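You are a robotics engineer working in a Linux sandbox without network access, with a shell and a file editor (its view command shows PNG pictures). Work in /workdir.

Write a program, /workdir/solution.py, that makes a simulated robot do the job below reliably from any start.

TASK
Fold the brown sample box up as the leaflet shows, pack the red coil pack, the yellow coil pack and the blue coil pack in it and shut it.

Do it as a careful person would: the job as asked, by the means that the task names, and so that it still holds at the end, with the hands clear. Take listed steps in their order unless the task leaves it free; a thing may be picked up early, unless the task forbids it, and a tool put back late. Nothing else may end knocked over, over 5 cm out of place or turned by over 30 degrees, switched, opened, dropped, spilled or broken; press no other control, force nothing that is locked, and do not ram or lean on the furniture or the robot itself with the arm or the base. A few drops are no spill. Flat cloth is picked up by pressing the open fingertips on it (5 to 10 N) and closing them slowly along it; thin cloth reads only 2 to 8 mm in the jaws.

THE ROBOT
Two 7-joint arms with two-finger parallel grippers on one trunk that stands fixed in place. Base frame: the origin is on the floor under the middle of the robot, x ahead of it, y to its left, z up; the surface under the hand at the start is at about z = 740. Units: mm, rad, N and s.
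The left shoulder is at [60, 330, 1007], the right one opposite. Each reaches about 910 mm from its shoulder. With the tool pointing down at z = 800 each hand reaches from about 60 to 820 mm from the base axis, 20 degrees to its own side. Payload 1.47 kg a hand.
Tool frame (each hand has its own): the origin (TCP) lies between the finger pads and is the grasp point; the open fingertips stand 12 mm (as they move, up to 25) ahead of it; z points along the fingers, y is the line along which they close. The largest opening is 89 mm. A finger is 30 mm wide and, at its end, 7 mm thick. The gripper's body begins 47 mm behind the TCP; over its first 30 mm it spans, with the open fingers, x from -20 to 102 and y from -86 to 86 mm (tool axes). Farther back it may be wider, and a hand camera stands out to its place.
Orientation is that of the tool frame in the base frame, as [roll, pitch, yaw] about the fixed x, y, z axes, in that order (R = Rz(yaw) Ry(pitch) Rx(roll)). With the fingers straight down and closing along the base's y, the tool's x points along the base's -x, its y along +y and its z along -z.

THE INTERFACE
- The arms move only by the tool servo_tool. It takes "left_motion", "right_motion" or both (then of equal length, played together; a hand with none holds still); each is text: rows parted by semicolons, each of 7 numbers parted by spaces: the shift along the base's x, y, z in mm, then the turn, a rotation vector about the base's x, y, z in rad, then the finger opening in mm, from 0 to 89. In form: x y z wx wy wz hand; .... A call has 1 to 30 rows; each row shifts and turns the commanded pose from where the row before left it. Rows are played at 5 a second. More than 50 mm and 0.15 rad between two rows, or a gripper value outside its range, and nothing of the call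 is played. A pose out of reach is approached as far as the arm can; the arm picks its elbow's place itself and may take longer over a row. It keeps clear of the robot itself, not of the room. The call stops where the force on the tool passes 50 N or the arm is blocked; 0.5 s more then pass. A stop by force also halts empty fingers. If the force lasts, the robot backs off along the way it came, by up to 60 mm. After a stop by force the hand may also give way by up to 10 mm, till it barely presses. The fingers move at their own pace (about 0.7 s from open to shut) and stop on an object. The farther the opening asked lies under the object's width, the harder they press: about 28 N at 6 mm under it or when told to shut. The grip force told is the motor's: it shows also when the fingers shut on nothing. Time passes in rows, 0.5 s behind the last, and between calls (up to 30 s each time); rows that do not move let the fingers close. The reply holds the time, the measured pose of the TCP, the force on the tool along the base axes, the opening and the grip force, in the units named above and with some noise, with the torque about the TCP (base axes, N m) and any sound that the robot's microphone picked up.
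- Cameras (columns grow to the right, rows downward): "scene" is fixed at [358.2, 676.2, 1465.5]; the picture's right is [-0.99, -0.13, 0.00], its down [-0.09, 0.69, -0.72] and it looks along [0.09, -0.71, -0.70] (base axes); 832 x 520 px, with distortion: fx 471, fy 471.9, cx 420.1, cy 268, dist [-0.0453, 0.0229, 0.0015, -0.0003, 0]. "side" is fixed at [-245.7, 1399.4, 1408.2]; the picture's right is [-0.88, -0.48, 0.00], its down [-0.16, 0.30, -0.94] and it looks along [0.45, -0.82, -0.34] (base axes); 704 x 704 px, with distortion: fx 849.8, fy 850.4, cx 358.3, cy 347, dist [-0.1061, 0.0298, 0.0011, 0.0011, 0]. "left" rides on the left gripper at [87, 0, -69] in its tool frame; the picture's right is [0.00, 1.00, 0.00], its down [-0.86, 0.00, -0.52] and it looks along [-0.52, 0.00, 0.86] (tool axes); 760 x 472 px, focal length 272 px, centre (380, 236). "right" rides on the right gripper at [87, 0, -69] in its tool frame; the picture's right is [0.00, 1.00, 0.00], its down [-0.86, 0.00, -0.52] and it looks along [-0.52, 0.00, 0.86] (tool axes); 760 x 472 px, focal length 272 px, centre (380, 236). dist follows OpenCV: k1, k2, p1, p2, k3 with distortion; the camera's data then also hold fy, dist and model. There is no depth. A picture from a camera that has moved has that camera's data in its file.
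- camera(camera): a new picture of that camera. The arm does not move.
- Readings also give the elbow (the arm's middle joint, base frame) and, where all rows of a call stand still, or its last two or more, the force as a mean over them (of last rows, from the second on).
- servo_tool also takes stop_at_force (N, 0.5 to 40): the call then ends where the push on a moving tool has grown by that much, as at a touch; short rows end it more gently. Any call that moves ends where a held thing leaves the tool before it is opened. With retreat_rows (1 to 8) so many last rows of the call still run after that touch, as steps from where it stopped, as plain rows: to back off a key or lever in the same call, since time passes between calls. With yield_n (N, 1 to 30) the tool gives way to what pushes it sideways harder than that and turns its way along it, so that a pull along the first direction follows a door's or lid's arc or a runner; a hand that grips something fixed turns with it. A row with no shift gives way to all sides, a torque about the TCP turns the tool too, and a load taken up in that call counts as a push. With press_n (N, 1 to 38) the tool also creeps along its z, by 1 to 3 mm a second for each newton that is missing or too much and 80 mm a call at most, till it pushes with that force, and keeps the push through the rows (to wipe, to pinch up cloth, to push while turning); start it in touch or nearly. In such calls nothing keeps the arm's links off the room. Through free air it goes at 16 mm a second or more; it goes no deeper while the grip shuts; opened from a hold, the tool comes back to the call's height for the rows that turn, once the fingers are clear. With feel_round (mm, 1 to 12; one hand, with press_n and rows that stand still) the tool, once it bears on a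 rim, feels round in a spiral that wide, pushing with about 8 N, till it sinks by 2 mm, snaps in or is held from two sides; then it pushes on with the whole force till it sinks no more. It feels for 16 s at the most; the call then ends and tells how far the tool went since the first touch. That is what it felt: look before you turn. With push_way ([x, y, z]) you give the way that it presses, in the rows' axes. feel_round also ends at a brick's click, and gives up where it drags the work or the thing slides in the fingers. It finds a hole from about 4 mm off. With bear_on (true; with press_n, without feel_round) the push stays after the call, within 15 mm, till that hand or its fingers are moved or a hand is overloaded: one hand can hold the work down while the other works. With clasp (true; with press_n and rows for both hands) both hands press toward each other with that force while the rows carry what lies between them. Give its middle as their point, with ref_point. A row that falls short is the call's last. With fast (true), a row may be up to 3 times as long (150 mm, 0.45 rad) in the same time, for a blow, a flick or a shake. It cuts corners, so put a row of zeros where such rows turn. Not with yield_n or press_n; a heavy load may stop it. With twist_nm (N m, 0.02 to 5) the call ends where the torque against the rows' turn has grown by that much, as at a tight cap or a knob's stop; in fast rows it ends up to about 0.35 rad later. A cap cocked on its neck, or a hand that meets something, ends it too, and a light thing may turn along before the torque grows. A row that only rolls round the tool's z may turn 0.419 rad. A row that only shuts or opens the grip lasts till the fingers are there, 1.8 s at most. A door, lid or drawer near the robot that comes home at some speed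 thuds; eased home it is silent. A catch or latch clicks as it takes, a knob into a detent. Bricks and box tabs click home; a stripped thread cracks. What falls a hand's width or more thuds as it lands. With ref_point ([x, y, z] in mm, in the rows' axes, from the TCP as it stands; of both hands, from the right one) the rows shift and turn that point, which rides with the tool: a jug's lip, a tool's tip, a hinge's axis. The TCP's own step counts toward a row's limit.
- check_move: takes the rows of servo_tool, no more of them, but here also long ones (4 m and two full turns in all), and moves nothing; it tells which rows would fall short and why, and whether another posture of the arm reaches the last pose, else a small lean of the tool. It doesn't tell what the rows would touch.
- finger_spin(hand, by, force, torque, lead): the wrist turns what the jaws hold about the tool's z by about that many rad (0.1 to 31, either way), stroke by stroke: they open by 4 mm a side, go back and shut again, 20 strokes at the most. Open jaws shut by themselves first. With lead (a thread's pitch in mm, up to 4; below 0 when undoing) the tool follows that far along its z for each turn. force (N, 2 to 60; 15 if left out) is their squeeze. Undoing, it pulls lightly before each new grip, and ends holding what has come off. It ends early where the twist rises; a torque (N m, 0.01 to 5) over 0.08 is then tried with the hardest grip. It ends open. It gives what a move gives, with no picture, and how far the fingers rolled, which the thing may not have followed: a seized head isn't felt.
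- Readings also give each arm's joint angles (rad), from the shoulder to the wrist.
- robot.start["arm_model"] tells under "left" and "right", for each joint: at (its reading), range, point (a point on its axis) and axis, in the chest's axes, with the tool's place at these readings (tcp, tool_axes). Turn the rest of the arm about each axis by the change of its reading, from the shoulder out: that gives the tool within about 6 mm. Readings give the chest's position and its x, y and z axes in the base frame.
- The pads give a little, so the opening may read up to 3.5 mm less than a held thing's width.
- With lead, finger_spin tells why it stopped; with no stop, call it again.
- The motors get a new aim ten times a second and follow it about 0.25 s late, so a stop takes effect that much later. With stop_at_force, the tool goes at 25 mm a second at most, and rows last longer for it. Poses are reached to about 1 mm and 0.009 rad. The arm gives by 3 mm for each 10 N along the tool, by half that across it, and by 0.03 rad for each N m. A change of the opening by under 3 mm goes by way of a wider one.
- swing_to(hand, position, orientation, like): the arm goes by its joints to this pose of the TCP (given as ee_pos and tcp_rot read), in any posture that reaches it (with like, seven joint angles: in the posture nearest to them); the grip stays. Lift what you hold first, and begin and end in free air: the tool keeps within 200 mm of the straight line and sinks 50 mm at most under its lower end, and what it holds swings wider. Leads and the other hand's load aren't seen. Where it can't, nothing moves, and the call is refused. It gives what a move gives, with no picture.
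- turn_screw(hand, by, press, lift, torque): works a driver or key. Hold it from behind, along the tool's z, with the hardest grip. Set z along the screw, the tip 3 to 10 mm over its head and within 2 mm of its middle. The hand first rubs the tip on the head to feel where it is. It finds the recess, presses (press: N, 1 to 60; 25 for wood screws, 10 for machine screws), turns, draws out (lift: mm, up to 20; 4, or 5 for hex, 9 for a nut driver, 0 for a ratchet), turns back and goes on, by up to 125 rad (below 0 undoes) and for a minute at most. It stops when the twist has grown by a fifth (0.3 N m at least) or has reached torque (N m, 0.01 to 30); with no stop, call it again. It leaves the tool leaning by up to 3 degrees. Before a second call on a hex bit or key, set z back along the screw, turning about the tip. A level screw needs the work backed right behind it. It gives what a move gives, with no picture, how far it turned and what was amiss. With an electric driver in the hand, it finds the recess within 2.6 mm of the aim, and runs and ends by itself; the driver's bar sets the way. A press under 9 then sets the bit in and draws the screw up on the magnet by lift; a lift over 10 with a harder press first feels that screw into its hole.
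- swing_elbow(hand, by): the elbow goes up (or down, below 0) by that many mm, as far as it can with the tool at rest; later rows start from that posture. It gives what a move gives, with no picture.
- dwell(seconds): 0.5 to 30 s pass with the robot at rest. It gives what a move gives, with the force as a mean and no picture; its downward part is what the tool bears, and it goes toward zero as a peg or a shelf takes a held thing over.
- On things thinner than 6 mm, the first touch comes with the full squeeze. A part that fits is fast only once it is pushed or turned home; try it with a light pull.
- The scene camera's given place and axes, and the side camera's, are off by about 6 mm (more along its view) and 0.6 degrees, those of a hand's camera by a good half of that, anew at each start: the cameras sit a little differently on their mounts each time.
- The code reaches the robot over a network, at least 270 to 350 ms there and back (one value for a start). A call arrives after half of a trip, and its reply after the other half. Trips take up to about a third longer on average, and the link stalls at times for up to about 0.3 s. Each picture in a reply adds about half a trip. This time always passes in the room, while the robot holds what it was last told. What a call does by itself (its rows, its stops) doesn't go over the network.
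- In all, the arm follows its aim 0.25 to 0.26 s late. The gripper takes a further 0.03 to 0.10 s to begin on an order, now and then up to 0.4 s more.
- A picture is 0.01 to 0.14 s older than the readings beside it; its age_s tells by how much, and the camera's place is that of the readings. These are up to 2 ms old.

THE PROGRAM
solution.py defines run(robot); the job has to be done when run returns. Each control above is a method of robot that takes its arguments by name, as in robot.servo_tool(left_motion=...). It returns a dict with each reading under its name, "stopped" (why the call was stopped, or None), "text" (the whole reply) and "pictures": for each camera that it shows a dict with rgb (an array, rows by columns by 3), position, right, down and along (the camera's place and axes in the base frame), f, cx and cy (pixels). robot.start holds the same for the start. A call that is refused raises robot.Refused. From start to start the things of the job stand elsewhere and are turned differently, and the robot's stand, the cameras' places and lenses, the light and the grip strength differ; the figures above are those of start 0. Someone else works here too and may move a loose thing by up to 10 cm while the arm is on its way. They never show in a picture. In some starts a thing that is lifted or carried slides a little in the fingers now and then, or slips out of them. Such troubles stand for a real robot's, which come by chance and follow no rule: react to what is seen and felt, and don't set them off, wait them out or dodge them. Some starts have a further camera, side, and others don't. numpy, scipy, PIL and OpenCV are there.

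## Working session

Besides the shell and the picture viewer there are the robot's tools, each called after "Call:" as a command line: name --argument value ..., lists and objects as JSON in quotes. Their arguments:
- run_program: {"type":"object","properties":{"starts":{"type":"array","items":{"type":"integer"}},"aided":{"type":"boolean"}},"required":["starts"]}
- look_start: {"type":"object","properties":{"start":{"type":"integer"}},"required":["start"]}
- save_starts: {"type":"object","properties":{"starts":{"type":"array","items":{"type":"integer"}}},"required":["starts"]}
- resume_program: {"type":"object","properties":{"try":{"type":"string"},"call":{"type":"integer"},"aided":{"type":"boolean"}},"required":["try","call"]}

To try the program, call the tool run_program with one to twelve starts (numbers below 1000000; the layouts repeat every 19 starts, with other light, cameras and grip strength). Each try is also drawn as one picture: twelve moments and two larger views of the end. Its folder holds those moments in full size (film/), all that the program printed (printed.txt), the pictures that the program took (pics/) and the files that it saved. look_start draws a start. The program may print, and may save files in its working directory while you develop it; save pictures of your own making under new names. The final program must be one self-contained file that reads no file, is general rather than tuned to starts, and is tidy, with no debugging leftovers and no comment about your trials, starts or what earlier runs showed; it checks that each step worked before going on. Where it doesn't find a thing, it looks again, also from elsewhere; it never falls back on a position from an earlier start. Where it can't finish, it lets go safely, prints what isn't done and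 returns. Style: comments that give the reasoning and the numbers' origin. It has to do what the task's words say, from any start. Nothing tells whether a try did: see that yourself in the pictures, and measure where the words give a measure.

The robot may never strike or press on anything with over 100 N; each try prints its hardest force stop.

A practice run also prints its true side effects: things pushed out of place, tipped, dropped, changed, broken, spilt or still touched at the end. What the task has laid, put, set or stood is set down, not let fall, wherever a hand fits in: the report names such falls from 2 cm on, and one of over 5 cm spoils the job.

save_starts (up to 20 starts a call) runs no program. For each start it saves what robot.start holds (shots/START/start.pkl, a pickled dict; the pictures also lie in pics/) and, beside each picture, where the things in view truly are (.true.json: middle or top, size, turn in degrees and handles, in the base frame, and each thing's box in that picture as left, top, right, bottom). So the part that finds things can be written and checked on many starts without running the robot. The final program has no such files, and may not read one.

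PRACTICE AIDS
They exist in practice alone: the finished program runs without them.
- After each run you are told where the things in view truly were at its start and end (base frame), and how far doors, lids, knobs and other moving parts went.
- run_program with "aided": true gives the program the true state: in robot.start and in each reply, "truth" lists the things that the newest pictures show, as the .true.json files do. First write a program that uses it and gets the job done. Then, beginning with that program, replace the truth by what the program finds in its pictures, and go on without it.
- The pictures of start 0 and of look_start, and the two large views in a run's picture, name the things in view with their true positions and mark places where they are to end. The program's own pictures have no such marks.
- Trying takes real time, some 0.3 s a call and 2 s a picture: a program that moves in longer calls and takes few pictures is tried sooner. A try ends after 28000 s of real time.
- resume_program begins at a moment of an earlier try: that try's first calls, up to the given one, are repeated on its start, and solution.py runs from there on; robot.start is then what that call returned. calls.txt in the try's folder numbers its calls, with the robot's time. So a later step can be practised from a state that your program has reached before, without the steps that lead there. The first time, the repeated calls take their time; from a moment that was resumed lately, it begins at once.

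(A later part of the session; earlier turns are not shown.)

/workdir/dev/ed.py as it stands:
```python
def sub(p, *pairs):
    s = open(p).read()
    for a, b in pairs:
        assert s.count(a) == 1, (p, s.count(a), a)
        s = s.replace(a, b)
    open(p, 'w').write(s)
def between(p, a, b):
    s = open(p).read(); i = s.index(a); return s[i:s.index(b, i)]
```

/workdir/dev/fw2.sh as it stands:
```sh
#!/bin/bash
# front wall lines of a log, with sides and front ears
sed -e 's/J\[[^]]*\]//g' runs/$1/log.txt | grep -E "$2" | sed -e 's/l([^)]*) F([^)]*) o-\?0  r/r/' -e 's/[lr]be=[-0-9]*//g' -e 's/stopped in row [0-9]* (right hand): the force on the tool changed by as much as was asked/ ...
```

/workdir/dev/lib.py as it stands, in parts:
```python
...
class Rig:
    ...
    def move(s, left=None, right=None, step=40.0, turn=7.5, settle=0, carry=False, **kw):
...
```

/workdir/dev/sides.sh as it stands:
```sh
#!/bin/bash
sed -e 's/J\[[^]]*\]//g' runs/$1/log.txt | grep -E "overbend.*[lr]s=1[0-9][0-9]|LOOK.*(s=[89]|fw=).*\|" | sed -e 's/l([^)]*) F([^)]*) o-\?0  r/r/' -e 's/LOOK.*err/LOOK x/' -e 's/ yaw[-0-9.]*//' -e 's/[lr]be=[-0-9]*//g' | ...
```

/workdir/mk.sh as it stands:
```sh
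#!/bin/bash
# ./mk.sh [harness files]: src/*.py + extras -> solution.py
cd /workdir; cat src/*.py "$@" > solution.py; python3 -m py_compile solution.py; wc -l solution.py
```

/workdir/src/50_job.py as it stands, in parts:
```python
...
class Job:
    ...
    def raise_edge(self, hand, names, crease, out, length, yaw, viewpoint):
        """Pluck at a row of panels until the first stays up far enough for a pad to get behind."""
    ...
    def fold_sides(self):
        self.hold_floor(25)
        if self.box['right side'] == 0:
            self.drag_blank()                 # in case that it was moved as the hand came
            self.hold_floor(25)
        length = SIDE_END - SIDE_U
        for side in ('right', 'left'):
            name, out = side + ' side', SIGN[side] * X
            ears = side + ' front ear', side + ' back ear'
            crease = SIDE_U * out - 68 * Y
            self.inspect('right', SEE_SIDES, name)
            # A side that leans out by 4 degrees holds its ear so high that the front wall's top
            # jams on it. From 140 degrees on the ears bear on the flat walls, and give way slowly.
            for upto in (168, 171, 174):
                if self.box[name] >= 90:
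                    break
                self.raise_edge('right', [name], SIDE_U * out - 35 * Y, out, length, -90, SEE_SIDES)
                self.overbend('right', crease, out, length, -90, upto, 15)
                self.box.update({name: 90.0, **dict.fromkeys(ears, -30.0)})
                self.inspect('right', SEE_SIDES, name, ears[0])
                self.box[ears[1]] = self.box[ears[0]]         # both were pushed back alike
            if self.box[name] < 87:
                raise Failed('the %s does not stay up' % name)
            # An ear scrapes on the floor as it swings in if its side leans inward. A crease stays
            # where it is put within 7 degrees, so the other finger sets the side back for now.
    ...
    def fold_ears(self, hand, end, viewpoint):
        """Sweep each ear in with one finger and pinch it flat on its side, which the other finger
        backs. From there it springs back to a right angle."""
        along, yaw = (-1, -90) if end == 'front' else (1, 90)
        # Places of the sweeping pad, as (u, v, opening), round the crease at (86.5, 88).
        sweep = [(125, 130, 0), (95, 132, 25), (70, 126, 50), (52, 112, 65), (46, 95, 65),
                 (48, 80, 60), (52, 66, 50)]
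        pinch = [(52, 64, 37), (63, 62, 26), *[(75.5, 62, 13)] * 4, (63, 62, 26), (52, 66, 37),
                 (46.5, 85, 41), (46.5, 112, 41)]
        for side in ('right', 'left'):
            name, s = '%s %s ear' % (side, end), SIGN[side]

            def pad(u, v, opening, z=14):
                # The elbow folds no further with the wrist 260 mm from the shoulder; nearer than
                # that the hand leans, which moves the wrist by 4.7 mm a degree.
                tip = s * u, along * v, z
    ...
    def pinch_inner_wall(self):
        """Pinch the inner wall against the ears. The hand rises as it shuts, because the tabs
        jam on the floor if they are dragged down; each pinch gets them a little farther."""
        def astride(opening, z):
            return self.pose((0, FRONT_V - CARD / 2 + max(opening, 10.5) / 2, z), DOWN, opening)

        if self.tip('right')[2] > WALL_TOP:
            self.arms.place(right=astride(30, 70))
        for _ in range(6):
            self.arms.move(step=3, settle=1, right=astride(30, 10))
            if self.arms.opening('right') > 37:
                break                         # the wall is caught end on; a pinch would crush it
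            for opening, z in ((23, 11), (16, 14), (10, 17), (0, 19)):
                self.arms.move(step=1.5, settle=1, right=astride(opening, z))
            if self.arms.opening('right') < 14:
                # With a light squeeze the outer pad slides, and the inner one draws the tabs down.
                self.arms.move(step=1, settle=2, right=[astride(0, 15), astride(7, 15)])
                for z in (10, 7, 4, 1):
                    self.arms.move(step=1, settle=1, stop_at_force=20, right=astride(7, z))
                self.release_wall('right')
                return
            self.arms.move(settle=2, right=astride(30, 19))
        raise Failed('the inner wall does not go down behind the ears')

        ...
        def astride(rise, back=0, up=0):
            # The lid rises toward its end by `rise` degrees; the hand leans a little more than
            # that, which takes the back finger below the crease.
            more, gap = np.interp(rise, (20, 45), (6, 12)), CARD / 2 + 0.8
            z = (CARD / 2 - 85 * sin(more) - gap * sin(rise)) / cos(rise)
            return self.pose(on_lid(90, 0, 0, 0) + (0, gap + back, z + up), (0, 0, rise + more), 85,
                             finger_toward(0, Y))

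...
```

```bash
cd /workdir && for s in 615 619; do r=$(ls runs | grep start$s | tail -1); echo == $r; dev/sides.sh $r; dev/fw2.sh $r "crease_wall|pinch_inner|press_wall|FAIL" | sed -n '5,10p;12,36p'; done
```

```text
== 055_start615
69  overbend:1119 r(13.3,-68.4,22.8) F(5.9,-6.0,14.8) o89 | rfe=-17 rs=143
70  overbend:1120 r(9.0,-68.5,17.6) F(3.3,-3.2,8.5) o89 | rfe=-58 rs=154
LOOK  u-1.0 v0.6 rs=92.7 rfe=-30.8 | rfe=-30 rs=92
LOOK  u-0.8 v0.4 rs=85.3 | rfe=-30 rs=84
100  overbend:1119 r(-9.0,-66.5,21.2) F(-7.5,-6.0,18.7) o89 | lfe=-26 ls=147 rfe=-30 rs=84
101  overbend:1120 r(-6.5,-66.6,16.2) F(-2.1,-0.2,6.4) o89 | lfe=-67 ls=157 rfe=-30 rs=84
LOOK  u-0.7 v0.4 ls=94.5 lfe=-37.9 | lfe=-37 ls=94 rfe=-30 rs=84
LOOK  u-1.0 v0.6 ls=85.7 | lfe=-37 ls=85 rfe=-30 rs=84
LOOK  u-0.8 v0.9 rs=92.5 rfe=89.5 | lfe=-37 ls=85 rfe=86 rs=92
LOOK  u-1.1 v0.7 ls=92.6 lfe=89.5 | lfe=86 ls=92 rfe=85 rs=92
LOOK  u-1.4 v0.8 fw=0.4 iw=0.6 | lfe=86 ls=92 rfe=85 rs=92
LOOK  u-1.4 v0.6 fw=2.6 iw=10.2 | fw=1 iw=11 lfe=86 ls=92 rfe=85 rs=92 wt=4
LOOK  u-1.2 v1.2 fw=12.4 iw=15.3 | fw=12 iw=12 lfe=86 ls=91 rfe=86 rs=90 wt=6
LOOK  u-0.6 v1.1 fw=42.9 | fw=41 iw=13 lfe=87 ls=90 rfe=86 rs=89 wt=6
LOOK  u-1.6 v1.4 fw=89.5 | fw=90 iw=97 lfe=90 ls=90 rfe=90 rs=90 wt=82
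LOOK  u-1.4 v1.1 fw=89.2 | fw=89 iw=85 lfe=90 ls=90 rfe=90 rs=90 wt=94
173  crease r(0.1,-66.0,89.7) F(1.2,-1.2,1.0) o50 | fw=80 iw=16 lfe=89 ls=90 rfe=89 rs=88 wt=9
174  crease r(-0.0,-38.9,80.9) F(0.1,-2.3,2.4) o50 | fw=90 iw=27 lfe=90 ls=90 rfe=90 rs=88 wt=18
175  crease r(0.1,-23.7,54.0) F(0.4,-1.6,2.3) o50 | fw=90 iw=31 lfe=90 ls=90 rfe=90 rs=88 wt=59
176  crease r(-0.0,-23.5,43.4) F(0.9,-0.3,3.6) o50 | fw=90 iw=31 lfe=90 ls=90 rfe=90 rs=89 wt=76
177  crease r(-0.3,-28.7,35.3) F(0.2,0.7,3.1) o50 | fw=89 iw=30 lfe=90 ls=90 rfe=90 rs=89 wt=90
178  crease r(-0.3,-28.9,34.9) F(1.0,0.8,2.8) o50 | fw=89 iw=28 lfe=90 ls=90 rfe=90 rs=89 wt=92
195  pinch r(0.7,-78.4,14.7) F(-0.4,0.8,1.3) o31 | fw=90 iw=50 lfe=90 ls=90 rfe=90 rs=90 wt=98 ! LEFT
196  pinch r(1.7,-78.7,12.2) F(-0.1,-2.5,4.9) o31 | fw=90 iw=51 lfe=90 ls=90 rfe=90 rs=90 wt=98
197  pinch r(1.8,-81.3,10.3) F(2.0,1.4,-1.0) o25 | fw=90 iw=60 lfe=90 ls=90 rfe=90 rs=90 wt=97
198  pinch r(1.3,-83.3,12.6) F(2.5,3.9,-2.9) o22 | bw=1 fw=89 iw=72 lfe=90 ls=90 rfe=90 rs=90 wt=90
199  pinch r(-0.1,-89.2,15.2) F(0.7,-0.3,-1.4) o10 | fw=90 iw=100 lfe=90 ls=90 rfe=90 rs=90 wt=79 ! LEFT
200  pinch r(-0.1,-89.2,15.3) F(0.3,-3.6,-1.5) o10 | fw=90 iw=100 lfe=90 ls=90 rfe=90 rs=90 wt=79
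201  pinch r(-0.5,-89.3,16.6) F(0.1,-2.3,0.4) o9 | bw=1 fw=90 iw=99 lfe=90 ls=90 rfe=90 rs=90 wt=81 ! heard: click, click
202  pinch r(-0.2,-89.4,15.5) F(-1.2,-4.4,1.0) o9 | fw=90 iw=99 lfe=90 ls=90 rfe=90 rs=90 wt=81
203  pinch r(0.4,-89.3,14.4) F(-2.7,-7.7,8.0) o9 | fw=90 iw=99 lfe=90 ls=90 rfe=90 rs=90 wt=81
204  pinch r(1.2,-89.3,11.6) F(-2.2,-6.3,8.9) o9 | fw=90 iw=99 lfe=90 ls=90 rfe=90 rs=90 wt=82
205  pinch r(1.6,-89.4,8.9) F(-1.4,-7.0,8.2) o9 | fw=90 iw=99 lfe=90 ls=90 rfe=90 rs=90 wt=82
206  pinch r(2.0,-89.4,5.9) F(-0.6,-6.8,8.8) o9 | fw=90 iw=99 lfe=90 ls=90 rfe=90 rs=90 wt=82
211  press r(0.5,-83.9,89.8) F(-0.1,0.6,0.2) o0 | fw=90 iw=97 lfe=90 ls=90 rfe=90 rs=90 wt=82
212  press r(0.4,-83.9,58.4) F(0.2,-0.6,-0.7) o0 | fw=90 iw=97 lfe=90 ls=90 rfe=90 rs=90 wt=82
213  press r(-0.4,-85.2,60.6) F(-0.7,0.4,-0.7) o0 | fw=90 iw=97 lfe=90 ls=90 rfe=90 rs=90 wt=82
214  press r(-0.6,-85.3,59.8) F(0.1,0.6,0.0) o0 | fw=90 iw=97 lfe=90 ls=90 rfe=90 rs=90 wt=82
215  press r(0.7,-84.6,50.6) F(0.0,-0.2,1.6) o0 | fw=89 iw=85 lfe=90 ls=90 rfe=90 rs=90 wt=94 ! STOP
216  press r(-0.6,-85.4,89.4) F(-0.2,-0.2,-1.0) o0 | fw=89 iw=85 lfe=90 ls=90 rfe=90 rs=90 wt=94
== 055_start619
69  overbend:1119 r(16.7,-68.7,22.1) F(4.1,-2.1,12.0) o90 | rfe=-13 rs=142
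70  overbend:1120 r(14.8,-68.7,19.9) F(4.6,-1.5,9.3) o90 | rfe=-28 rs=146
LOOK  u-0.9 v1.7 rs=88.0 rfe=-13.7 | rfe=-13 rs=87
78  overbend:1119 r(14.4,-66.7,19.2) F(7.8,-2.6,13.4) o90 | rfe=-29 rs=148
79  overbend:1120 r(10.0,-66.8,14.8) F(2.2,-1.9,8.1) o90 | rfe=-69 rs=158
LOOK  u-0.6 v1.9 rs=94.7 rfe=-39.5 | rfe=-38 rs=94
LOOK  u-0.8 v1.6 rs=92.6 | rfe=-38 rs=92
LOOK  u-0.9 v1.5 rs=86.3 | rfe=-38 rs=86
110  overbend:1119 r(-10.0,-62.6,20.5) F(-12.3,-7.6,18.1) o89 | lfe=-27 ls=147 rfe=-38 rs=86
111  overbend:1120 r(-6.3,-62.7,16.0) F(-5.6,-0.8,6.7) o89 | lfe=-69 ls=158 rfe=-38 rs=86
LOOK  u-0.9 v1.5 ls=95.3 lfe=-38.8 | lfe=-39 ls=94 rfe=-38 rs=86
LOOK  u-0.8 v1.4 ls=83.6 | lfe=-39 ls=82 rfe=-38 rs=86
LOOK  u-1.0 v1.5 rs=92.5 rfe=88.5 | lfe=-38 ls=83 rfe=88 rs=92
LOOK  u-1.2 v1.8 ls=89.0 lfe=88.4 | lfe=86 ls=88 rfe=88 rs=92
LOOK  u-1.2 v2.1 fw=0.5 iw=2.7 | lfe=86 ls=88 rfe=88 rs=92
LOOK  u-1.3 v1.7 fw=3.5 iw=9.9 | iw=13 lfe=86 ls=88 rfe=88 rs=92 wt=4
LOOK  u-0.7 v2.9 fw=12.0 iw=15.8 | fw=10 iw=14 lfe=86 ls=88 rfe=88 rs=92 wt=6
LOOK  u-0.8 v2.6 fw=42.9 | fw=40 iw=15 lfe=86 ls=88 rfe=88 rs=92 wt=6
LOOK  u-1.0 v2.3 fw=89.3 | fw=90 iw=98 lfe=90 ls=90 rfe=90 rs=91 wt=81
LOOK  u-1.0 v2.2 fw=89.2 | fw=89 iw=86 lfe=90 ls=90 rfe=90 rs=91 wt=94
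182  crease r(0.1,-67.8,90.3) F(1.1,-0.7,0.1) o50 | fw=80 iw=18 lfe=89 ls=88 rfe=89 rs=92 wt=9
183  crease r(-0.6,-39.6,81.2) F(-0.5,-0.6,2.5) o51 | fw=90 iw=30 lfe=90 ls=88 rfe=90 rs=92 wt=17
184  crease r(0.4,-25.4,53.4) F(0.5,-1.9,3.2) o51 | fw=90 iw=36 lfe=90 ls=88 rfe=90 rs=92 wt=56
185  crease r(1.0,-24.6,43.7) F(1.3,-1.4,1.9) o51 | fw=90 iw=36 lfe=90 ls=88 rfe=90 rs=92 wt=70
186  crease r(0.9,-29.5,35.6) F(1.1,0.4,2.9) o50 | fw=90 iw=35 lfe=90 ls=89 rfe=90 rs=92 wt=82
187  crease r(0.8,-29.7,35.3) F(0.8,-0.6,2.3) o50 | fw=87 iw=32 lfe=89 ls=89 rfe=90 rs=92 wt=88
204  pinch r(3.2,-80.2,16.7) F(0.7,-7.4,10.1) o30 | fw=90 iw=48 lfe=90 ls=90 rfe=90 rs=91 wt=98
205  pinch r(-1.0,-82.9,13.0) F(0.6,-4.3,2.0) o25 | fw=89 iw=59 lfe=90 ls=90 rfe=90 rs=91 wt=97 ! LEFT
206  pinch r(-0.9,-82.9,12.7) F(-3.7,-8.7,8.5) o25 | fw=90 iw=59 lfe=90 ls=90 rfe=90 rs=91 wt=98
207  pinch r(-0.6,-84.3,13.5) F(-1.2,-5.0,-0.5) o22 | fw=89 iw=68 lfe=90 ls=90 rfe=90 rs=91 wt=92
208  pinch r(-0.5,-85.7,17.7) F(-0.3,-1.9,-2.4) o19 | bw=2 fw=89 iw=82 lfe=90 ls=90 rfe=90 rs=91 wt=83
209  pinch r(-0.5,-85.8,17.7) F(-1.7,-2.4,-2.4) o19 | bw=2 fw=89 iw=83 lfe=90 ls=90 rfe=90 rs=91 wt=82
210  pinch r(0.8,-79.2,19.9) F(-1.0,-10.4,3.1) o32 | fw=90 iw=63 lfe=90 ls=90 rfe=90 rs=91 wt=81
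211  pinch r(2.3,-79.1,15.3) F(-2.5,-13.1,10.2) o32 | fw=90 iw=62 lfe=90 ls=90 rfe=90 rs=91 wt=85
212  pinch r(1.8,-84.0,14.3) F(-0.2,-3.9,0.0) o22 | fw=90 iw=71 lfe=90 ls=90 rfe=90 rs=91 wt=89 ! LEFT
213  pinch r(2.4,-83.5,14.7) F(-1.0,-7.9,6.8) o22 | fw=90 iw=69 lfe=90 ls=90 rfe=90 rs=91 wt=90
214  pinch r(2.3,-85.8,15.0) F(2.9,-2.6,0.6) o19 | fw=89 iw=78 lfe=90 ls=90 rfe=90 rs=91 wt=86
215  pinch r(2.3,-86.9,17.1) F(3.0,0.7,-2.1) o17 | bw=1 fw=89 iw=90 lfe=90 ls=90 rfe=90 rs=91 wt=78
216  pinch r(2.2,-87.2,17.7) F(2.5,-0.7,-3.0) o16 | bw=1 fw=89 iw=92 lfe=90 ls=90 rfe=90 rs=91 wt=77
217  pinch r(0.8,-79.6,20.2) F(-2.1,-5.3,3.8) o31 | fw=90 iw=68 lfe=90 ls=90 lid=-1 rfe=90 rs=91 wt=76
218  pinch r(1.9,-79.6,13.1) F(-1.4,-5.3,5.7) o31 | fw=90 iw=68 lfe=90 ls=90 lid=-1 rfe=90 rs=91 wt=82
219  pinch r(2.1,-84.2,11.5) F(0.4,-3.5,0.3) o22 | fw=90 iw=78 lfe=90 ls=90 rfe=90 rs=91 wt=85 ! LEFT
220  pinch r(0.8,-84.0,11.8) F(0.4,-5.7,3.5) o22 | fw=90 iw=77 lfe=90 ls=90 rfe=90 rs=91 wt=84
221  pinch r(0.9,-86.1,12.7) F(2.2,-1.9,-1.7) o18 | bw=1 fw=89 iw=87 lfe=90 ls=90 rfe=90 rs=91 wt=80
222  pinch r(0.9,-88.7,14.8) F(1.5,-2.4,-1.7) o13 | bw=1 fw=89 iw=104 lfe=90 ls=90 rfe=90 rs=91 wt=70
223  pinch r(0.9,-90.1,15.8) F(1.4,-5.4,-3.1) o9 | bw=1 fw=90 iw=109 lfe=90 ls=90 rfe=90 rs=91 wt=71
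224  pinch r(0.8,-90.3,13.1) F(1.3,-3.9,-3.0) o10 | fw=90 iw=107 lfe=90 ls=90 rfe=90 rs=91 wt=73
225  pinch r(0.7,-90.3,13.1) F(0.3,-7.8,6.7) o10 | fw=90 iw=107 lfe=90 ls=90 rfe=90 rs=91 wt=74
226  pinch r(0.8,-90.0,11.9) F(-1.5,-9.4,11.7) o9 | fw=90 iw=100 lfe=90 ls=90 rfe=90 rs=91 wt=80 ! heard: click, click
227  pinch r(1.4,-90.1,9.8) F(-2.8,-9.4,10.8) o9 | fw=90 iw=100 lfe=90 ls=90 rfe=90 rs=91 wt=80
228  pinch r(1.8,-89.9,6.8) F(-2.0,-9.3,11.3) o9 | fw=90 iw=100 lfe=90 ls=90 rfe=90 rs=91 wt=81
```

```bash
cd /workdir
python3 - <<'E'
exec(open('dev/ed.py').read())
p='src/50_job.py'
sub(p,("for upto in (168, 171, 174):","for upto in (167, 170, 173):"),
("if self.box[name] >= 90:\n                    break\n                self.raise_edge('right'","if self.box[name] >= 89.5:\n                    break\n                self.raise_edge('right'"),
(between(p,"        pinch = [(52, 64, 37)","        for side in ('right', 'left'):\n            name, s ="),
"""        # The side stays where the backing finger leaves it. The front wall needs it well upright,
        # the lid's wings a little less so.
        u = 45.5 if end == 'front' else 49.5
        pinch = [(52, 64, 37), (63, 62, 26), *[(75.5, 62, 13)] * 4, (63, 62, 26), (52, 66, 37),
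                 (u, 85, 41), (u, 112, 41)]
"""),
("""                for z in (10, 7, 4, 1):
                    self.arms.move(step=1, settle=1, stop_at_force=20, right=astride(7, z))
""","""                self.arms.move(step=1, stop_at_force=20, right=astride(7, 3))
"""))
E
./mk.sh dev/harness.py
```

```text
1720 solution.py
```

Call:
run_program --starts '[615,619,549,307]' --aided true

```text
start 615: the program ran to its end; ended at 949 s after 477 calls; force stops 0; side effects: none; picture: runs/056_start615/film.png
truly, at the start (base frame, mm): brown sample box middle [439.0, 64.0, 741.0], turned -12.0 degrees; red coil pack middle [600.0, -359.0, 757.0], turned -2.0 degrees; brown sample box inside top [439.0, 66.0, 743.0], turned -12.0 degrees; yellow coil pack middle [606.0, -293.0, 757.0], turned -7.0 degrees; blue coil pack middle [611.0, -228.0, 757.0], turned -3.0 degrees; brown sample box left side middle [330.0, 86.0, 741.0], turned to 0.0 degrees (shut 90.0, open 0.0); brown sample box front wall middle [415.0, -50.0, 741.0], turned to -0.0 degrees (shut 90.0, open 0.0); brown sample box left front ear middle [307.0, -29.0, 741.0], turned to -0.0 degrees (shut 90.0, open 0.0); brown sample box wall top middle [410.0, -76.0, 741.0], turned to -0.0 degrees (shut 90.0, open 0.0); brown sample box inner wall middle [404.0, -103.0, 741.0], turned to 0.0 degrees (shut 90.0, open 0.0); brown sample box back wall middle [462.0, 177.0, 741.0], turned to -0.0 degrees (shut 90.0, open 0.0); brown sample box left back ear middle [354.0, 199.0, 741.0], turned to 0.0 degrees (shut 90.0, open 0.0); brown sample box right side middle [547.0, 41.0, 741.0], turned to 0.0 degrees (shut 90.0, open 0.0); brown sample box right front ear middle [523.0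, -74.0, 741.0], turned to -0.0 degrees (shut 90.0, open 0.0); box leaflet middle [694.0, 94.0, 873.0], turned -96.0 degrees; brown sample box right back ear middle [570.0, 154.0, 741.0], turned to 0.0 degrees (shut 90.0, open 0.0)
truly, at the end (base frame, mm): brown sample box middle [382.0, 142.0, 741.0], turned -1.0 degrees; red coil pack middle [382.0, 95.0, 754.0], turned -1.0 degrees; brown sample box inside top [382.0, 143.0, 743.0], turned -1.0 degrees; yellow coil pack middle [383.0, 146.0, 754.0], turned -1.0 degrees; blue coil pack middle [383.0, 200.0, 754.0], turned -1.0 degrees; brown sample box wall top middle [381.0, 53.0, 790.0], turned to 88.3 degrees (shut 90.0, open 0.0); brown sample box front wall middle [381.0, 50.0, 766.0], turned to 89.4 degrees (shut 90.0, open 0.0); brown sample box inner wall middle [381.0, 57.0, 766.0], turned to 90.8 degrees (shut 90.0, open 0.0); brown sample box lid flap middle [381.0, 62.0, 763.0], turned to 85.0 degrees (shut 90.0, open 0.0); brown sample box left front ear middle [324.0, 54.0, 766.0], turned to 89.6 degrees (shut 90.0, open 0.0); brown sample box right front ear middle [438.0, 53.0, 766.0], turned to 89.6 degrees (shut 90.0, open 0.0); brown sample box lid middle [382.0, 149.0, 786.0], turned to 94.7 degrees (shut 90.0, open 0.0); brown sample box left side middle [296.0, 143.0, 766.0], turned to 89.9 degrees (shut 90.0, open 0.0); brown sample box left lid wing middle [300.0, 147.0, 767.0], turned to 89.5 degrees (shut 90.0, open 0.0); brown sample box right side middle [469.0, 141.0, 766.0], turned to 89.9 degrees (shut 90.0, open 0.0); brown sample box right lid wing middle [465.0, 145.0, 767.0], turned to 87.8 degrees (shut 90.0, open 0.0)
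truly, parts that move: brown sample box left side turns from 90 (shut) to 0 (open) degrees: 0 at the start, 0 to 155.8 on the way, 89.9 at the end; brown sample box front wall turns from 90 (shut) to 0 (open) degrees: -0 at the start, -0.1 to 90.6 on the way, 89.4 at the end; brown sample box left front ear turns from 90 (shut) to 0 (open) degrees: -0 at the start, -62.8 to 141.1 on the way, 89.6 at the end; brown sample box wall top turns from 90 (shut) to 0 (open) degrees: -0 at the start, -0 to 98.1 on the way, 88.3 at the end; brown sample box inner wall turns from 90 (shut) to 0 (open) degrees: 0 at the start, 0 to 110.1 on the way, 90.8 at the end; brown sample box back wall turns from 90 (shut) to 0 (open) degrees: -0 at the start, -0 to 90.5 on the way, 87.5 at the end; brown sample box left back ear turns from 90 (shut) to 0 (open) degrees: 0 at the start, -62.7 to 140 on the way, 89.4 at the end; brown sample box right side turns from 90 (shut) to 0 (open) degrees: 0 at the start, 0 to 152.9 on the way, 89.9 at the end
The box is folded, packed and shut.
t=947 fw=89 iw=91 lfe=90 llw=90 ls=90 lid=95 lf=85 rfe=90 rlw=88 rs=90 wt=88

start 619: the program ran to its end; ended at 1102 s after 552 calls; force stops 0; side effects: none; picture: runs/056_start619/film.png
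truly, at the start (base frame, mm): brown sample box middle [488.0, 240.0, 741.0], turned 33.0 degrees; red coil pack middle [402.0, -134.0, 757.0], turned -123.0 degrees; brown sample box inside top [487.0, 242.0, 743.0], turned 33.0 degrees; yellow coil pack middle [456.0, -172.0, 757.0], turned -128.0 degrees; blue coil pack middle [510.0, -210.0, 757.0], turned -124.0 degrees; sample board middle [456.0, -172.0, 743.0], turned -125.0 degrees; brown sample box left side middle [395.0, 180.0, 741.0], turned to 0.0 degrees (shut 90.0, open 0.0); brown sample box left front ear middle [458.0, 82.0, 741.0], turned to -0.0 degrees (shut 90.0, open 0.0); brown sample box front wall middle [551.0, 143.0, 741.0], turned to -0.0 degrees (shut 90.0, open 0.0); brown sample box left back ear middle [333.0, 277.0, 741.0], turned to 0.0 degrees (shut 90.0, open 0.0); brown sample box wall top middle [565.0, 120.0, 741.0], turned to -0.0 degrees (shut 90.0, open 0.0); brown sample box back wall middle [425.0, 338.0, 741.0], turned to -0.0 degrees (shut 90.0, open 0.0); brown sample box inner wall middle [580.0, 97.0, 741.0], turned to 0.0 degrees (shut 90.0, open 0.0); brown sample box right side middle [581.0, 300.0, 741.0], turned to 0.0 degrees (shut 90.0, open 0.0); brown sample box right front ear middle [644.0, 201.0, 741.0], turned to -0.0 degrees (shut 90.0, open 0.0); brown sample box right back ear middle [519.0, 397.0, 741.0], turned to 0.0 degrees (shut 90.0, open 0.0)
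truly, at the end (base frame, mm): brown sample box middle [418.0, 121.0, 741.0], turned -3.0 degrees; red coil pack middle [415.0, 79.0, 754.0], turned -4.0 degrees; brown sample box inside top [418.0, 123.0, 743.0], turned -3.0 degrees; yellow coil pack middle [420.0, 130.0, 754.0], turned -4.0 degrees; blue coil pack middle [419.0, 186.0, 754.0], turned -3.0 degrees; brown sample box lid flap middle [429.0, 312.0, 946.0], turned to 63.1 degrees (shut 90.0, open 0.0); sample board middle [456.0, -172.0, 743.0], turned -125.0 degrees; brown sample box lid middle [427.0, 285.0, 853.0], turned to 18.6 degrees (shut 90.0, open 0.0); brown sample box left lid wing middle [344.0, 275.0, 864.0], turned to 89.7 degrees (shut 90.0, open 0.0); brown sample box right lid wing middle [510.0, 265.0, 864.0], turned to 84.4 degrees (shut 90.0, open 0.0); brown sample box wall top middle [412.0, 32.0, 790.0], turned to 87.6 degrees (shut 90.0, open 0.0); brown sample box front wall middle [412.0, 29.0, 766.0], turned to 89.4 degrees (shut 90.0, open 0.0); brown sample box inner wall middle [413.0, 36.0, 766.0], turned to 91.5 degrees (shut 90.0, open 0.0); brown sample box left front ear middle [355.0, 36.0, 765.0], turned to 89.6 degrees (shut 90.0, open 0.0); brown sample box right front ear middle [470.0, 29.0, 765.0], turned to 89.6 degrees (shut 90.0, open 0.0); brown sample box back wall middle [424.0, 229.0, 759.0], turned to 44.8 degrees (shut 90.0, open 0.0)
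truly, parts that move: brown sample box left side turns from 90 (shut) to 0 (open) degrees: 0 at the start, 0 to 157.9 on the way, 90.2 at the end; brown sample box left front ear turns from 90 (shut) to 0 (open) degrees: -0 at the start, -69.3 to 138.8 on the way, 89.6 at the end; brown sample box front wall turns from 90 (shut) to 0 (open) degrees: -0 at the start, -0.1 to 90.6 on the way, 89.4 at the end; brown sample box left back ear turns from 90 (shut) to 0 (open) degrees: 0 at the start, -69.2 to 137.3 on the way, 90 at the end; brown sample box wall top turns from 90 (shut) to 0 (open) degrees: -0 at the start, -0 to 98.6 on the way, 87.6 at the end; brown sample box back wall turns from 90 (shut) to 0 (open) degrees: -0 at the start, -0.2 to 90.5 on the way, 44.8 at the end; brown sample box inner wall turns from 90 (shut) to 0 (open) degrees: 0 at the start, 0 to 109.1 on the way, 91.5 at the end; brown sample box right side turns from 90 (shut) to 0 (open) degrees: 0 at the start, 0 to 157.5 on the way, 90.4 at the end
Could not swing the lid over: a wing catches on the tray.
Could not swing the lid over: a wing catches on the tray.
Could not swing the lid over: a wing catches on the tray.
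Could not swing the lid over: a wing catches on the tray.
Not done: swing the lid over; shut the box.
t=1102 bw=45 fw=89 iw=92 lfe=90 llw=90 lid=19 lf=63 rfe=90 rlw=84 wt=88

start 549: the program ran to its end; ended at 957 s after 493 calls; force stops 0; side effects: none; picture: runs/056_start549/film.png
truly, at the start (base frame, mm): brown sample box middle [491.0, 174.0, 741.0], turned 14.0 degrees; red coil pack middle [554.0, -221.0, 757.0], turned 72.0 degrees; brown sample box inside top [491.0, 175.0, 743.0], turned 14.0 degrees; yellow coil pack middle [491.0, -198.0, 757.0], turned 67.0 degrees; blue coil pack middle [429.0, -176.0, 757.0], turned 71.0 degrees; brown sample box left side middle [384.0, 148.0, 741.0], turned to 0.0 degrees (shut 90.0, open 0.0); brown sample box front wall middle [518.0, 61.0, 741.0], turned to -0.0 degrees (shut 90.0, open 0.0); brown sample box left front ear middle [411.0, 34.0, 741.0], turned to -0.0 degrees (shut 90.0, open 0.0); brown sample box wall top middle [525.0, 35.0, 741.0], turned to -0.0 degrees (shut 90.0, open 0.0); sample board middle [491.0, -198.0, 743.0], turned 70.0 degrees; brown sample box inner wall middle [531.0, 8.0, 741.0], turned to 0.0 degrees (shut 90.0, open 0.0); brown sample box right side middle [599.0, 200.0, 741.0], turned to 0.0 degrees (shut 90.0, open 0.0); brown sample box left back ear middle [357.0, 260.0, 741.0], turned to 0.0 degrees (shut 90.0, open 0.0); brown sample box back wall middle [464.0, 286.0, 741.0], turned to -0.0 degrees (shut 90.0, open 0.0); brown sample box right front ear middle [626.0, 85.0, 741.0], turned to -0.0 degrees (shut 90.0, open 0.0); brown sample box right back ear middle [572.0, 312.0, 741.0], turned to 0.0 degrees (shut 90.0, open 0.0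)
truly, at the end (base frame, mm): brown sample box middle [417.0, 138.0, 741.0], turned -3.0 degrees; red coil pack middle [415.0, 94.0, 754.0], turned 177.0 degrees; brown sample box inside top [417.0, 139.0, 743.0], turned -3.0 degrees; yellow coil pack middle [416.0, 142.0, 754.0], turned 177.0 degrees; blue coil pack middle [420.0, 197.0, 754.0], turned 177.0 degrees; brown sample box wall top middle [413.0, 49.0, 790.0], turned to 88.4 degrees (shut 90.0, open 0.0); brown sample box front wall middle [412.0, 46.0, 766.0], turned to 89.4 degrees (shut 90.0, open 0.0); brown sample box inner wall middle [413.0, 53.0, 766.0], turned to 90.7 degrees (shut 90.0, open 0.0); brown sample box lid flap middle [413.0, 58.0, 763.0], turned to 85.0 degrees (shut 90.0, open 0.0); brown sample box left front ear middle [355.0, 52.0, 766.0], turned to 89.6 degrees (shut 90.0, open 0.0); brown sample box right front ear middle [470.0, 47.0, 766.0], turned to 89.6 degrees (shut 90.0, open 0.0); brown sample box lid middle [417.0, 145.0, 786.0], turned to 94.7 degrees (shut 90.0, open 0.0); brown sample box left side middle [330.0, 142.0, 766.0], turned to 89.9 degrees (shut 90.0, open 0.0); brown sample box left lid wing middle [334.0, 146.0, 767.0], turned to 87.8 degrees (shut 90.0, open 0.0); brown sample box right side middle [503.0, 134.0, 766.0], turned to 89.6 degrees (shut 90.0, open 0.0); brown sample box right lid wing middle [500.0, 138.0, 767.0], turned to 87.8 degrees (shut 90.0, open 0.0)
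truly, parts that move: brown sample box left side turns from 90 (shut) to 0 (open) degrees: 0 at the start, 0 to 155 on the way, 89.9 at the end; brown sample box front wall turns from 90 (shut) to 0 (open) degrees: -0 at the start, -0.1 to 90.5 on the way, 89.4 at the end; brown sample box left front ear turns from 90 (shut) to 0 (open) degrees: -0 at the start, -59.9 to 140.8 on the way, 89.6 at the end; brown sample box wall top turns from 90 (shut) to 0 (open) degrees: -0 at the start, -0.5 to 97.5 on the way, 88.4 at the end; brown sample box inner wall turns from 90 (shut) to 0 (open) degrees: 0 at the start, -0.5 to 109.9 on the way, 90.7 at the end; brown sample box right side turns from 90 (shut) to 0 (open) degrees: 0 at the start, 0 to 152.4 on the way, 89.6 at the end; brown sample box left back ear turns from 90 (shut) to 0 (open) degrees: 0 at the start, -59.9 to 138.6 on the way, 89.4 at the end; brown sample box back wall turns from 90 (shut) to 0 (open) degrees: -0 at the start, -0 to 90.5 on the way, 87.5 at the end
The box is folded, packed and shut.
t=956 fw=89 iw=91 lfe=90 llw=88 ls=90 lid=95 lf=85 rfe=90 rlw=88 rs=90 wt=88

start 307: the program ran to its end; ended at 979 s after 493 calls; force stops 0; side effects: none; picture: runs/056_start307/film.png
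truly, at the start (base frame, mm): brown sample box middle [472.0, 227.0, 741.0], turned 31.0 degrees; red coil pack middle [620.0, -195.0, 757.0], turned 61.0 degrees; brown sample box inside top [471.0, 228.0, 743.0], turned 31.0 degrees; yellow coil pack middle [563.0, -160.0, 757.0], turned 56.0 degrees; blue coil pack middle [507.0, -126.0, 757.0], turned 60.0 degrees; brown sample box left front ear middle [437.0, 70.0, 741.0], turned to -0.0 degrees (shut 90.0, open 0.0); brown sample box left side middle [377.0, 171.0, 741.0], turned to 0.0 degrees (shut 90.0, open 0.0); brown sample box front wall middle [531.0, 127.0, 741.0], turned to -0.0 degrees (shut 90.0, open 0.0); brown sample box wall top middle [545.0, 104.0, 741.0], turned to -0.0 degrees (shut 90.0, open 0.0); brown sample box inner wall middle [559.0, 81.0, 741.0], turned to 0.0 degrees (shut 90.0, open 0.0); sample board middle [563.0, -160.0, 743.0], turned 59.0 degrees; brown sample box left back ear middle [318.0, 270.0, 741.0], turned to 0.0 degrees (shut 90.0, open 0.0); brown sample box right front ear middle [627.0, 182.0, 741.0], turned to -0.0 degrees (shut 90.0, open 0.0); brown sample box back wall middle [413.0, 327.0, 741.0], turned to -0.0 degrees (shut 90.0, open 0.0); brown sample box right side middle [567.0, 283.0, 741.0], turned to 0.0 degrees (shut 90.0, open 0.0); brown sample box right back ear middle [508.0, 382.0, 741.0], turned to 0.0 degrees (shut 90.0, open 0.0)
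truly, at the end (base frame, mm): brown sample box middle [465.0, 149.0, 741.0], turned -2.0 degrees; red coil pack middle [462.0, 103.0, 754.0], turned 177.0 degrees; brown sample box inside top [465.0, 150.0, 743.0], turned -2.0 degrees; yellow coil pack middle [463.0, 155.0, 754.0], turned 177.0 degrees; blue coil pack middle [468.0, 209.0, 754.0], turned 177.0 degrees; brown sample box wall top middle [462.0, 60.0, 790.0], turned to 89.2 degrees (shut 90.0, open 0.0); brown sample box front wall middle [462.0, 57.0, 766.0], turned to 89.4 degrees (shut 90.0, open 0.0); brown sample box inner wall middle [462.0, 64.0, 766.0], turned to 89.9 degrees (shut 90.0, open 0.0); brown sample box lid flap middle [462.0, 69.0, 763.0], turned to 85.1 degrees (shut 90.0, open 0.0); brown sample box left front ear middle [404.0, 63.0, 766.0], turned to 89.6 degrees (shut 90.0, open 0.0); brown sample box right front ear middle [519.0, 58.0, 766.0], turned to 89.6 degrees (shut 90.0, open 0.0); brown sample box lid middle [466.0, 156.0, 786.0], turned to 94.6 degrees (shut 90.0, open 0.0); brown sample box left side middle [379.0, 152.0, 766.0], turned to 89.7 degrees (shut 90.0, open 0.0); brown sample box left lid wing middle [383.0, 157.0, 767.0], turned to 87.8 degrees (shut 90.0, open 0.0); brown sample box right side middle [552.0, 145.0, 766.0], turned to 89.7 degrees (shut 90.0, open 0.0); brown sample box right lid wing middle [548.0, 150.0, 767.0], turned to 87.8 degrees (shut 90.0, open 0.0)
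truly, parts that move: brown sample box left front ear turns from 90 (shut) to 0 (open) degrees: -0 at the start, -53.1 to 140.8 on the way, 89.6 at the end; brown sample box left side turns from 90 (shut) to 0 (open) degrees: 0 at the start, 0 to 152.9 on the way, 89.7 at the end; brown sample box front wall turns from 90 (shut) to 0 (open) degrees: -0 at the start, -0.1 to 90.6 on the way, 89.4 at the end; brown sample box wall top turns from 90 (shut) to 0 (open) degrees: -0 at the start, -0 to 98.1 on the way, 89.2 at the end; brown sample box inner wall turns from 90 (shut) to 0 (open) degrees: 0 at the start, 0 to 109.3 on the way, 89.9 at the end; brown sample box left back ear turns from 90 (shut) to 0 (open) degrees: 0 at the start, -53 to 139.5 on the way, 89.4 at the end; brown sample box right front ear turns from 90 (shut) to 0 (open) degrees: -0 at the start, -66.8 to 138.9 on the way, 89.6 at the end; brown sample box back wall turns from 90 (shut) to 0 (open) degrees: -0 at the start, -0.6 to 90.5 on the way, 87.6 at the end
The box is folded, packed and shut.
t=978 fw=89 iw=90 lfe=90 llw=88 ls=90 lid=95 lf=85 rfe=90 rlw=88 rs=90 wt=89
```

```bash
cd /workdir && for s in 615 619 549 307; do r=$(ls runs | grep start$s | tail -1); echo == $r; sed -e 's/J\[[^]]*\]//g' runs/$r/log.txt | grep -E "LOOK.*(s=[89]|fw=4|lid=).*\||FAIL" | sed -e 's/LOOK.*yaw[-0-9.]*//' | cut -c1-130; echo pinch calls $(grep -c pinch_inner runs/$r/log.txt); grep heard runs/$r/log.txt | awk '{print $3}' | tr '\n' ' '; done
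```

```text
== 056_start615
 rs=91.9 rfe=-27.1 | rbe=-27 rfe=-27 rs=91
 rs=84.6 | rbe=-27 rfe=-27 rs=83
 ls=93.9 lfe=-35.2 | lbe=-35 lfe=-35 ls=93 rbe=-26 rfe=-26 rs=83
 ls=84.3 | lbe=-35 lfe=-35 ls=83 rbe=-26 rfe=-26 rs=83
 rs=91.7 rfe=89.2 | lbe=-35 lfe=-35 ls=83 rbe=-26 rfe=86 rs=91
 ls=93.0 lfe=88.1 | lbe=-35 lfe=86 ls=92 rbe=-26 rfe=86 rs=91
 fw=42.8 | fw=41 iw=10 lbe=-35 lfe=86 ls=90 rbe=-26 rfe=86 rs=89 wt=8
 rs=90.9 rbe=89.8 | fw=90 iw=87 lbe=-34 lfe=90 ls=90 rbe=86 rfe=90 rs=90 wt=94
 ls=90.9 lbe=86.0 | fw=90 iw=87 lbe=86 lfe=90 ls=90 rbe=86 rfe=90 rs=90 wt=94
 bw=34.3 lid=-0.0 | fw=89 iw=90 lfe=90 llw=90 ls=90 lid=-1 lf=65 rfe=90 rlw=86 rs=90 wt=89
 bw=48.7 lid=29.4 | fw=89 iw=91 lfe=90 llw=90 ls=90 lid=31 lf=65 rfe=90 rlw=86 rs=90 wt=88
 bw=86.2 lid=91.3 | fw=89 iw=91 lfe=90 llw=90 ls=90 lid=95 lf=85 rfe=90 rlw=88 rs=90 wt=88
pinch calls 7
pinch_inner_wall:1295 == 056_start619
 rs=87.8 rfe=-13.5 | rbe=-13 rfe=-13 rs=87
 rs=94.9 rfe=-38.8 | rbe=-38 rfe=-38 rs=94
 rs=86.3 | rbe=-38 rfe=-38 rs=86
 ls=95.2 lfe=-39.7 | lbe=-39 lfe=-39 ls=94 rbe=-38 rfe=-38 rs=86
 ls=83.4 | lbe=-39 lfe=-39 ls=83 rbe=-38 rfe=-38 rs=86
 rs=92.4 rfe=88.2 | lbe=-39 lfe=-39 ls=83 rbe=-38 rfe=87 rs=92
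 ls=92.9 lfe=88.4 | lbe=-39 lfe=87 ls=92 rbe=-38 rfe=87 rs=92
 fw=44.3 | fw=42 iw=9 lbe=-39 lfe=87 ls=91 rbe=-38 rfe=88 rs=91 wt=10
 rs=92.7 rbe=86.0 | fw=90 iw=86 lbe=-39 lfe=90 ls=90 rbe=85 rfe=90 rs=91 wt=94
 ls=91.1 lbe=86.0 | fw=90 iw=86 lbe=85 lfe=90 ls=90 rbe=85 rfe=90 rs=91 wt=94
 bw=35.6 lid=-1.3 | fw=89 iw=89 lfe=90 llw=90 ls=90 lid=-1 lf=63 rfe=90 rlw=86 rs=90 wt=90
FAILED a wing catches on the tray
 bw=44.9 lid=15.7 | fw=89 iw=90 lfe=90 llw=90 ls=90 lid=16 lf=63 rfe=90 rlw=85 rs=90 wt=89
FAILED a wing catches on the tray
 bw=45.8 lid=16.6 | fw=89 iw=91 lfe=90 llw=90 ls=90 lid=18 lf=63 rfe=90 rlw=85 rs=90 wt=88
FAILED a wing catches on the tray
 bw=46.1 lid=17.3 | fw=89 iw=91 lfe=90 llw=90 ls=90 lid=18 lf=63 rfe=90 rlw=85 rs=90 wt=88
FAILED a wing catches on the tray
pinch calls 7
pinch_inner_wall:1295 == 056_start549
 rs=91.6 rfe=-26.1 | rbe=-25 rfe=-25 rs=90
 rs=89.4 | rbe=-25 rfe=-25 rs=88
 ls=93.6 lfe=-33.5 | lbe=-33 lfe=-33 ls=92 rbe=-25 rfe=-25 rs=88
 ls=82.0 | lbe=-33 lfe=-33 ls=81 rbe=-25 rfe=-25 rs=88
 rs=91.8 rfe=90.9 | lbe=-33 lfe=-32 ls=81 rbe=-25 rfe=86 rs=91
 ls=90.2 lfe=90.3 | lbe=-33 lfe=85 ls=89 rbe=-25 rfe=86 rs=91
 fw=43.2 | fw=40 iw=14 lbe=-32 lfe=85 ls=88 rbe=-25 rfe=86 rs=89 wt=6
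 rs=91.2 rbe=86.7 | fw=90 iw=87 lbe=-32 lfe=90 ls=90 rbe=84 rfe=90 rs=90 wt=94
 ls=90.9 lbe=87.6 | fw=90 iw=87 lbe=85 lfe=90 ls=90 rbe=84 rfe=90 rs=90 wt=94
 bw=36.5 lid=-1.9 | fw=89 iw=90 lfe=90 llw=87 ls=90 lid=-1 lf=66 rfe=90 rlw=86 rs=90 wt=89
 bw=49.7 lid=29.2 | fw=89 iw=91 lfe=90 llw=87 ls=90 lid=31 lf=66 rfe=90 rlw=87 rs=90 wt=88
 bw=86.6 lid=91.0 | fw=89 iw=91 lfe=90 llw=88 ls=90 lid=95 lf=85 rfe=90 rlw=88 rs=90 wt=88
pinch calls 8
pinch_inner_wall:1295 == 056_start307
 rs=88.9 rfe=-13.5 | rbe=-13 rfe=-13 rs=87
 rs=94.9 rfe=-37.1 | rbe=-36 rfe=-36 rs=94
 rs=85.9 | rbe=-36 rfe=-36 rs=85
 ls=92.3 lfe=-28.7 | lbe=-28 lfe=-28 ls=91 rbe=-36 rfe=-36 rs=85
 ls=84.4 | lbe=-28 lfe=-28 ls=83 rbe=-36 rfe=-36 rs=85
 rs=92.8 rfe=86.0 | lbe=-28 lfe=-28 ls=83 rbe=-36 rfe=86 rs=92
 ls=89.0 lfe=88.0 | lbe=-28 lfe=86 ls=88 rbe=-36 rfe=86 rs=92
 fw=43.0 | fw=40 iw=15 lbe=-28 lfe=86 ls=88 rbe=-36 rfe=86 rs=90 wt=6
 rs=91.8 rbe=86.0 | fw=90 iw=87 lbe=-28 lfe=90 ls=90 rbe=85 rfe=90 rs=90 wt=94
 ls=90.7 lbe=86.0 | fw=90 iw=87 lbe=85 lfe=90 ls=90 rbe=85 rfe=90 rs=90 wt=94
 bw=34.1 lid=-0.1 | fw=89 iw=89 lfe=90 llw=87 ls=90 lid=-1 lf=68 rfe=90 rlw=84 rs=90 wt=90
 bw=48.8 lid=30.5 | fw=89 iw=90 lfe=90 llw=87 ls=90 lid=31 lf=68 rfe=90 rlw=84 rs=90 wt=89
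 bw=88.7 lid=88.9 | fw=89 iw=90 lfe=90 llw=88 ls=90 lid=95 lf=85 rfe=90 rlw=88 rs=90 wt=89
pinch calls 8
pinch_inner_wall:1295 
```

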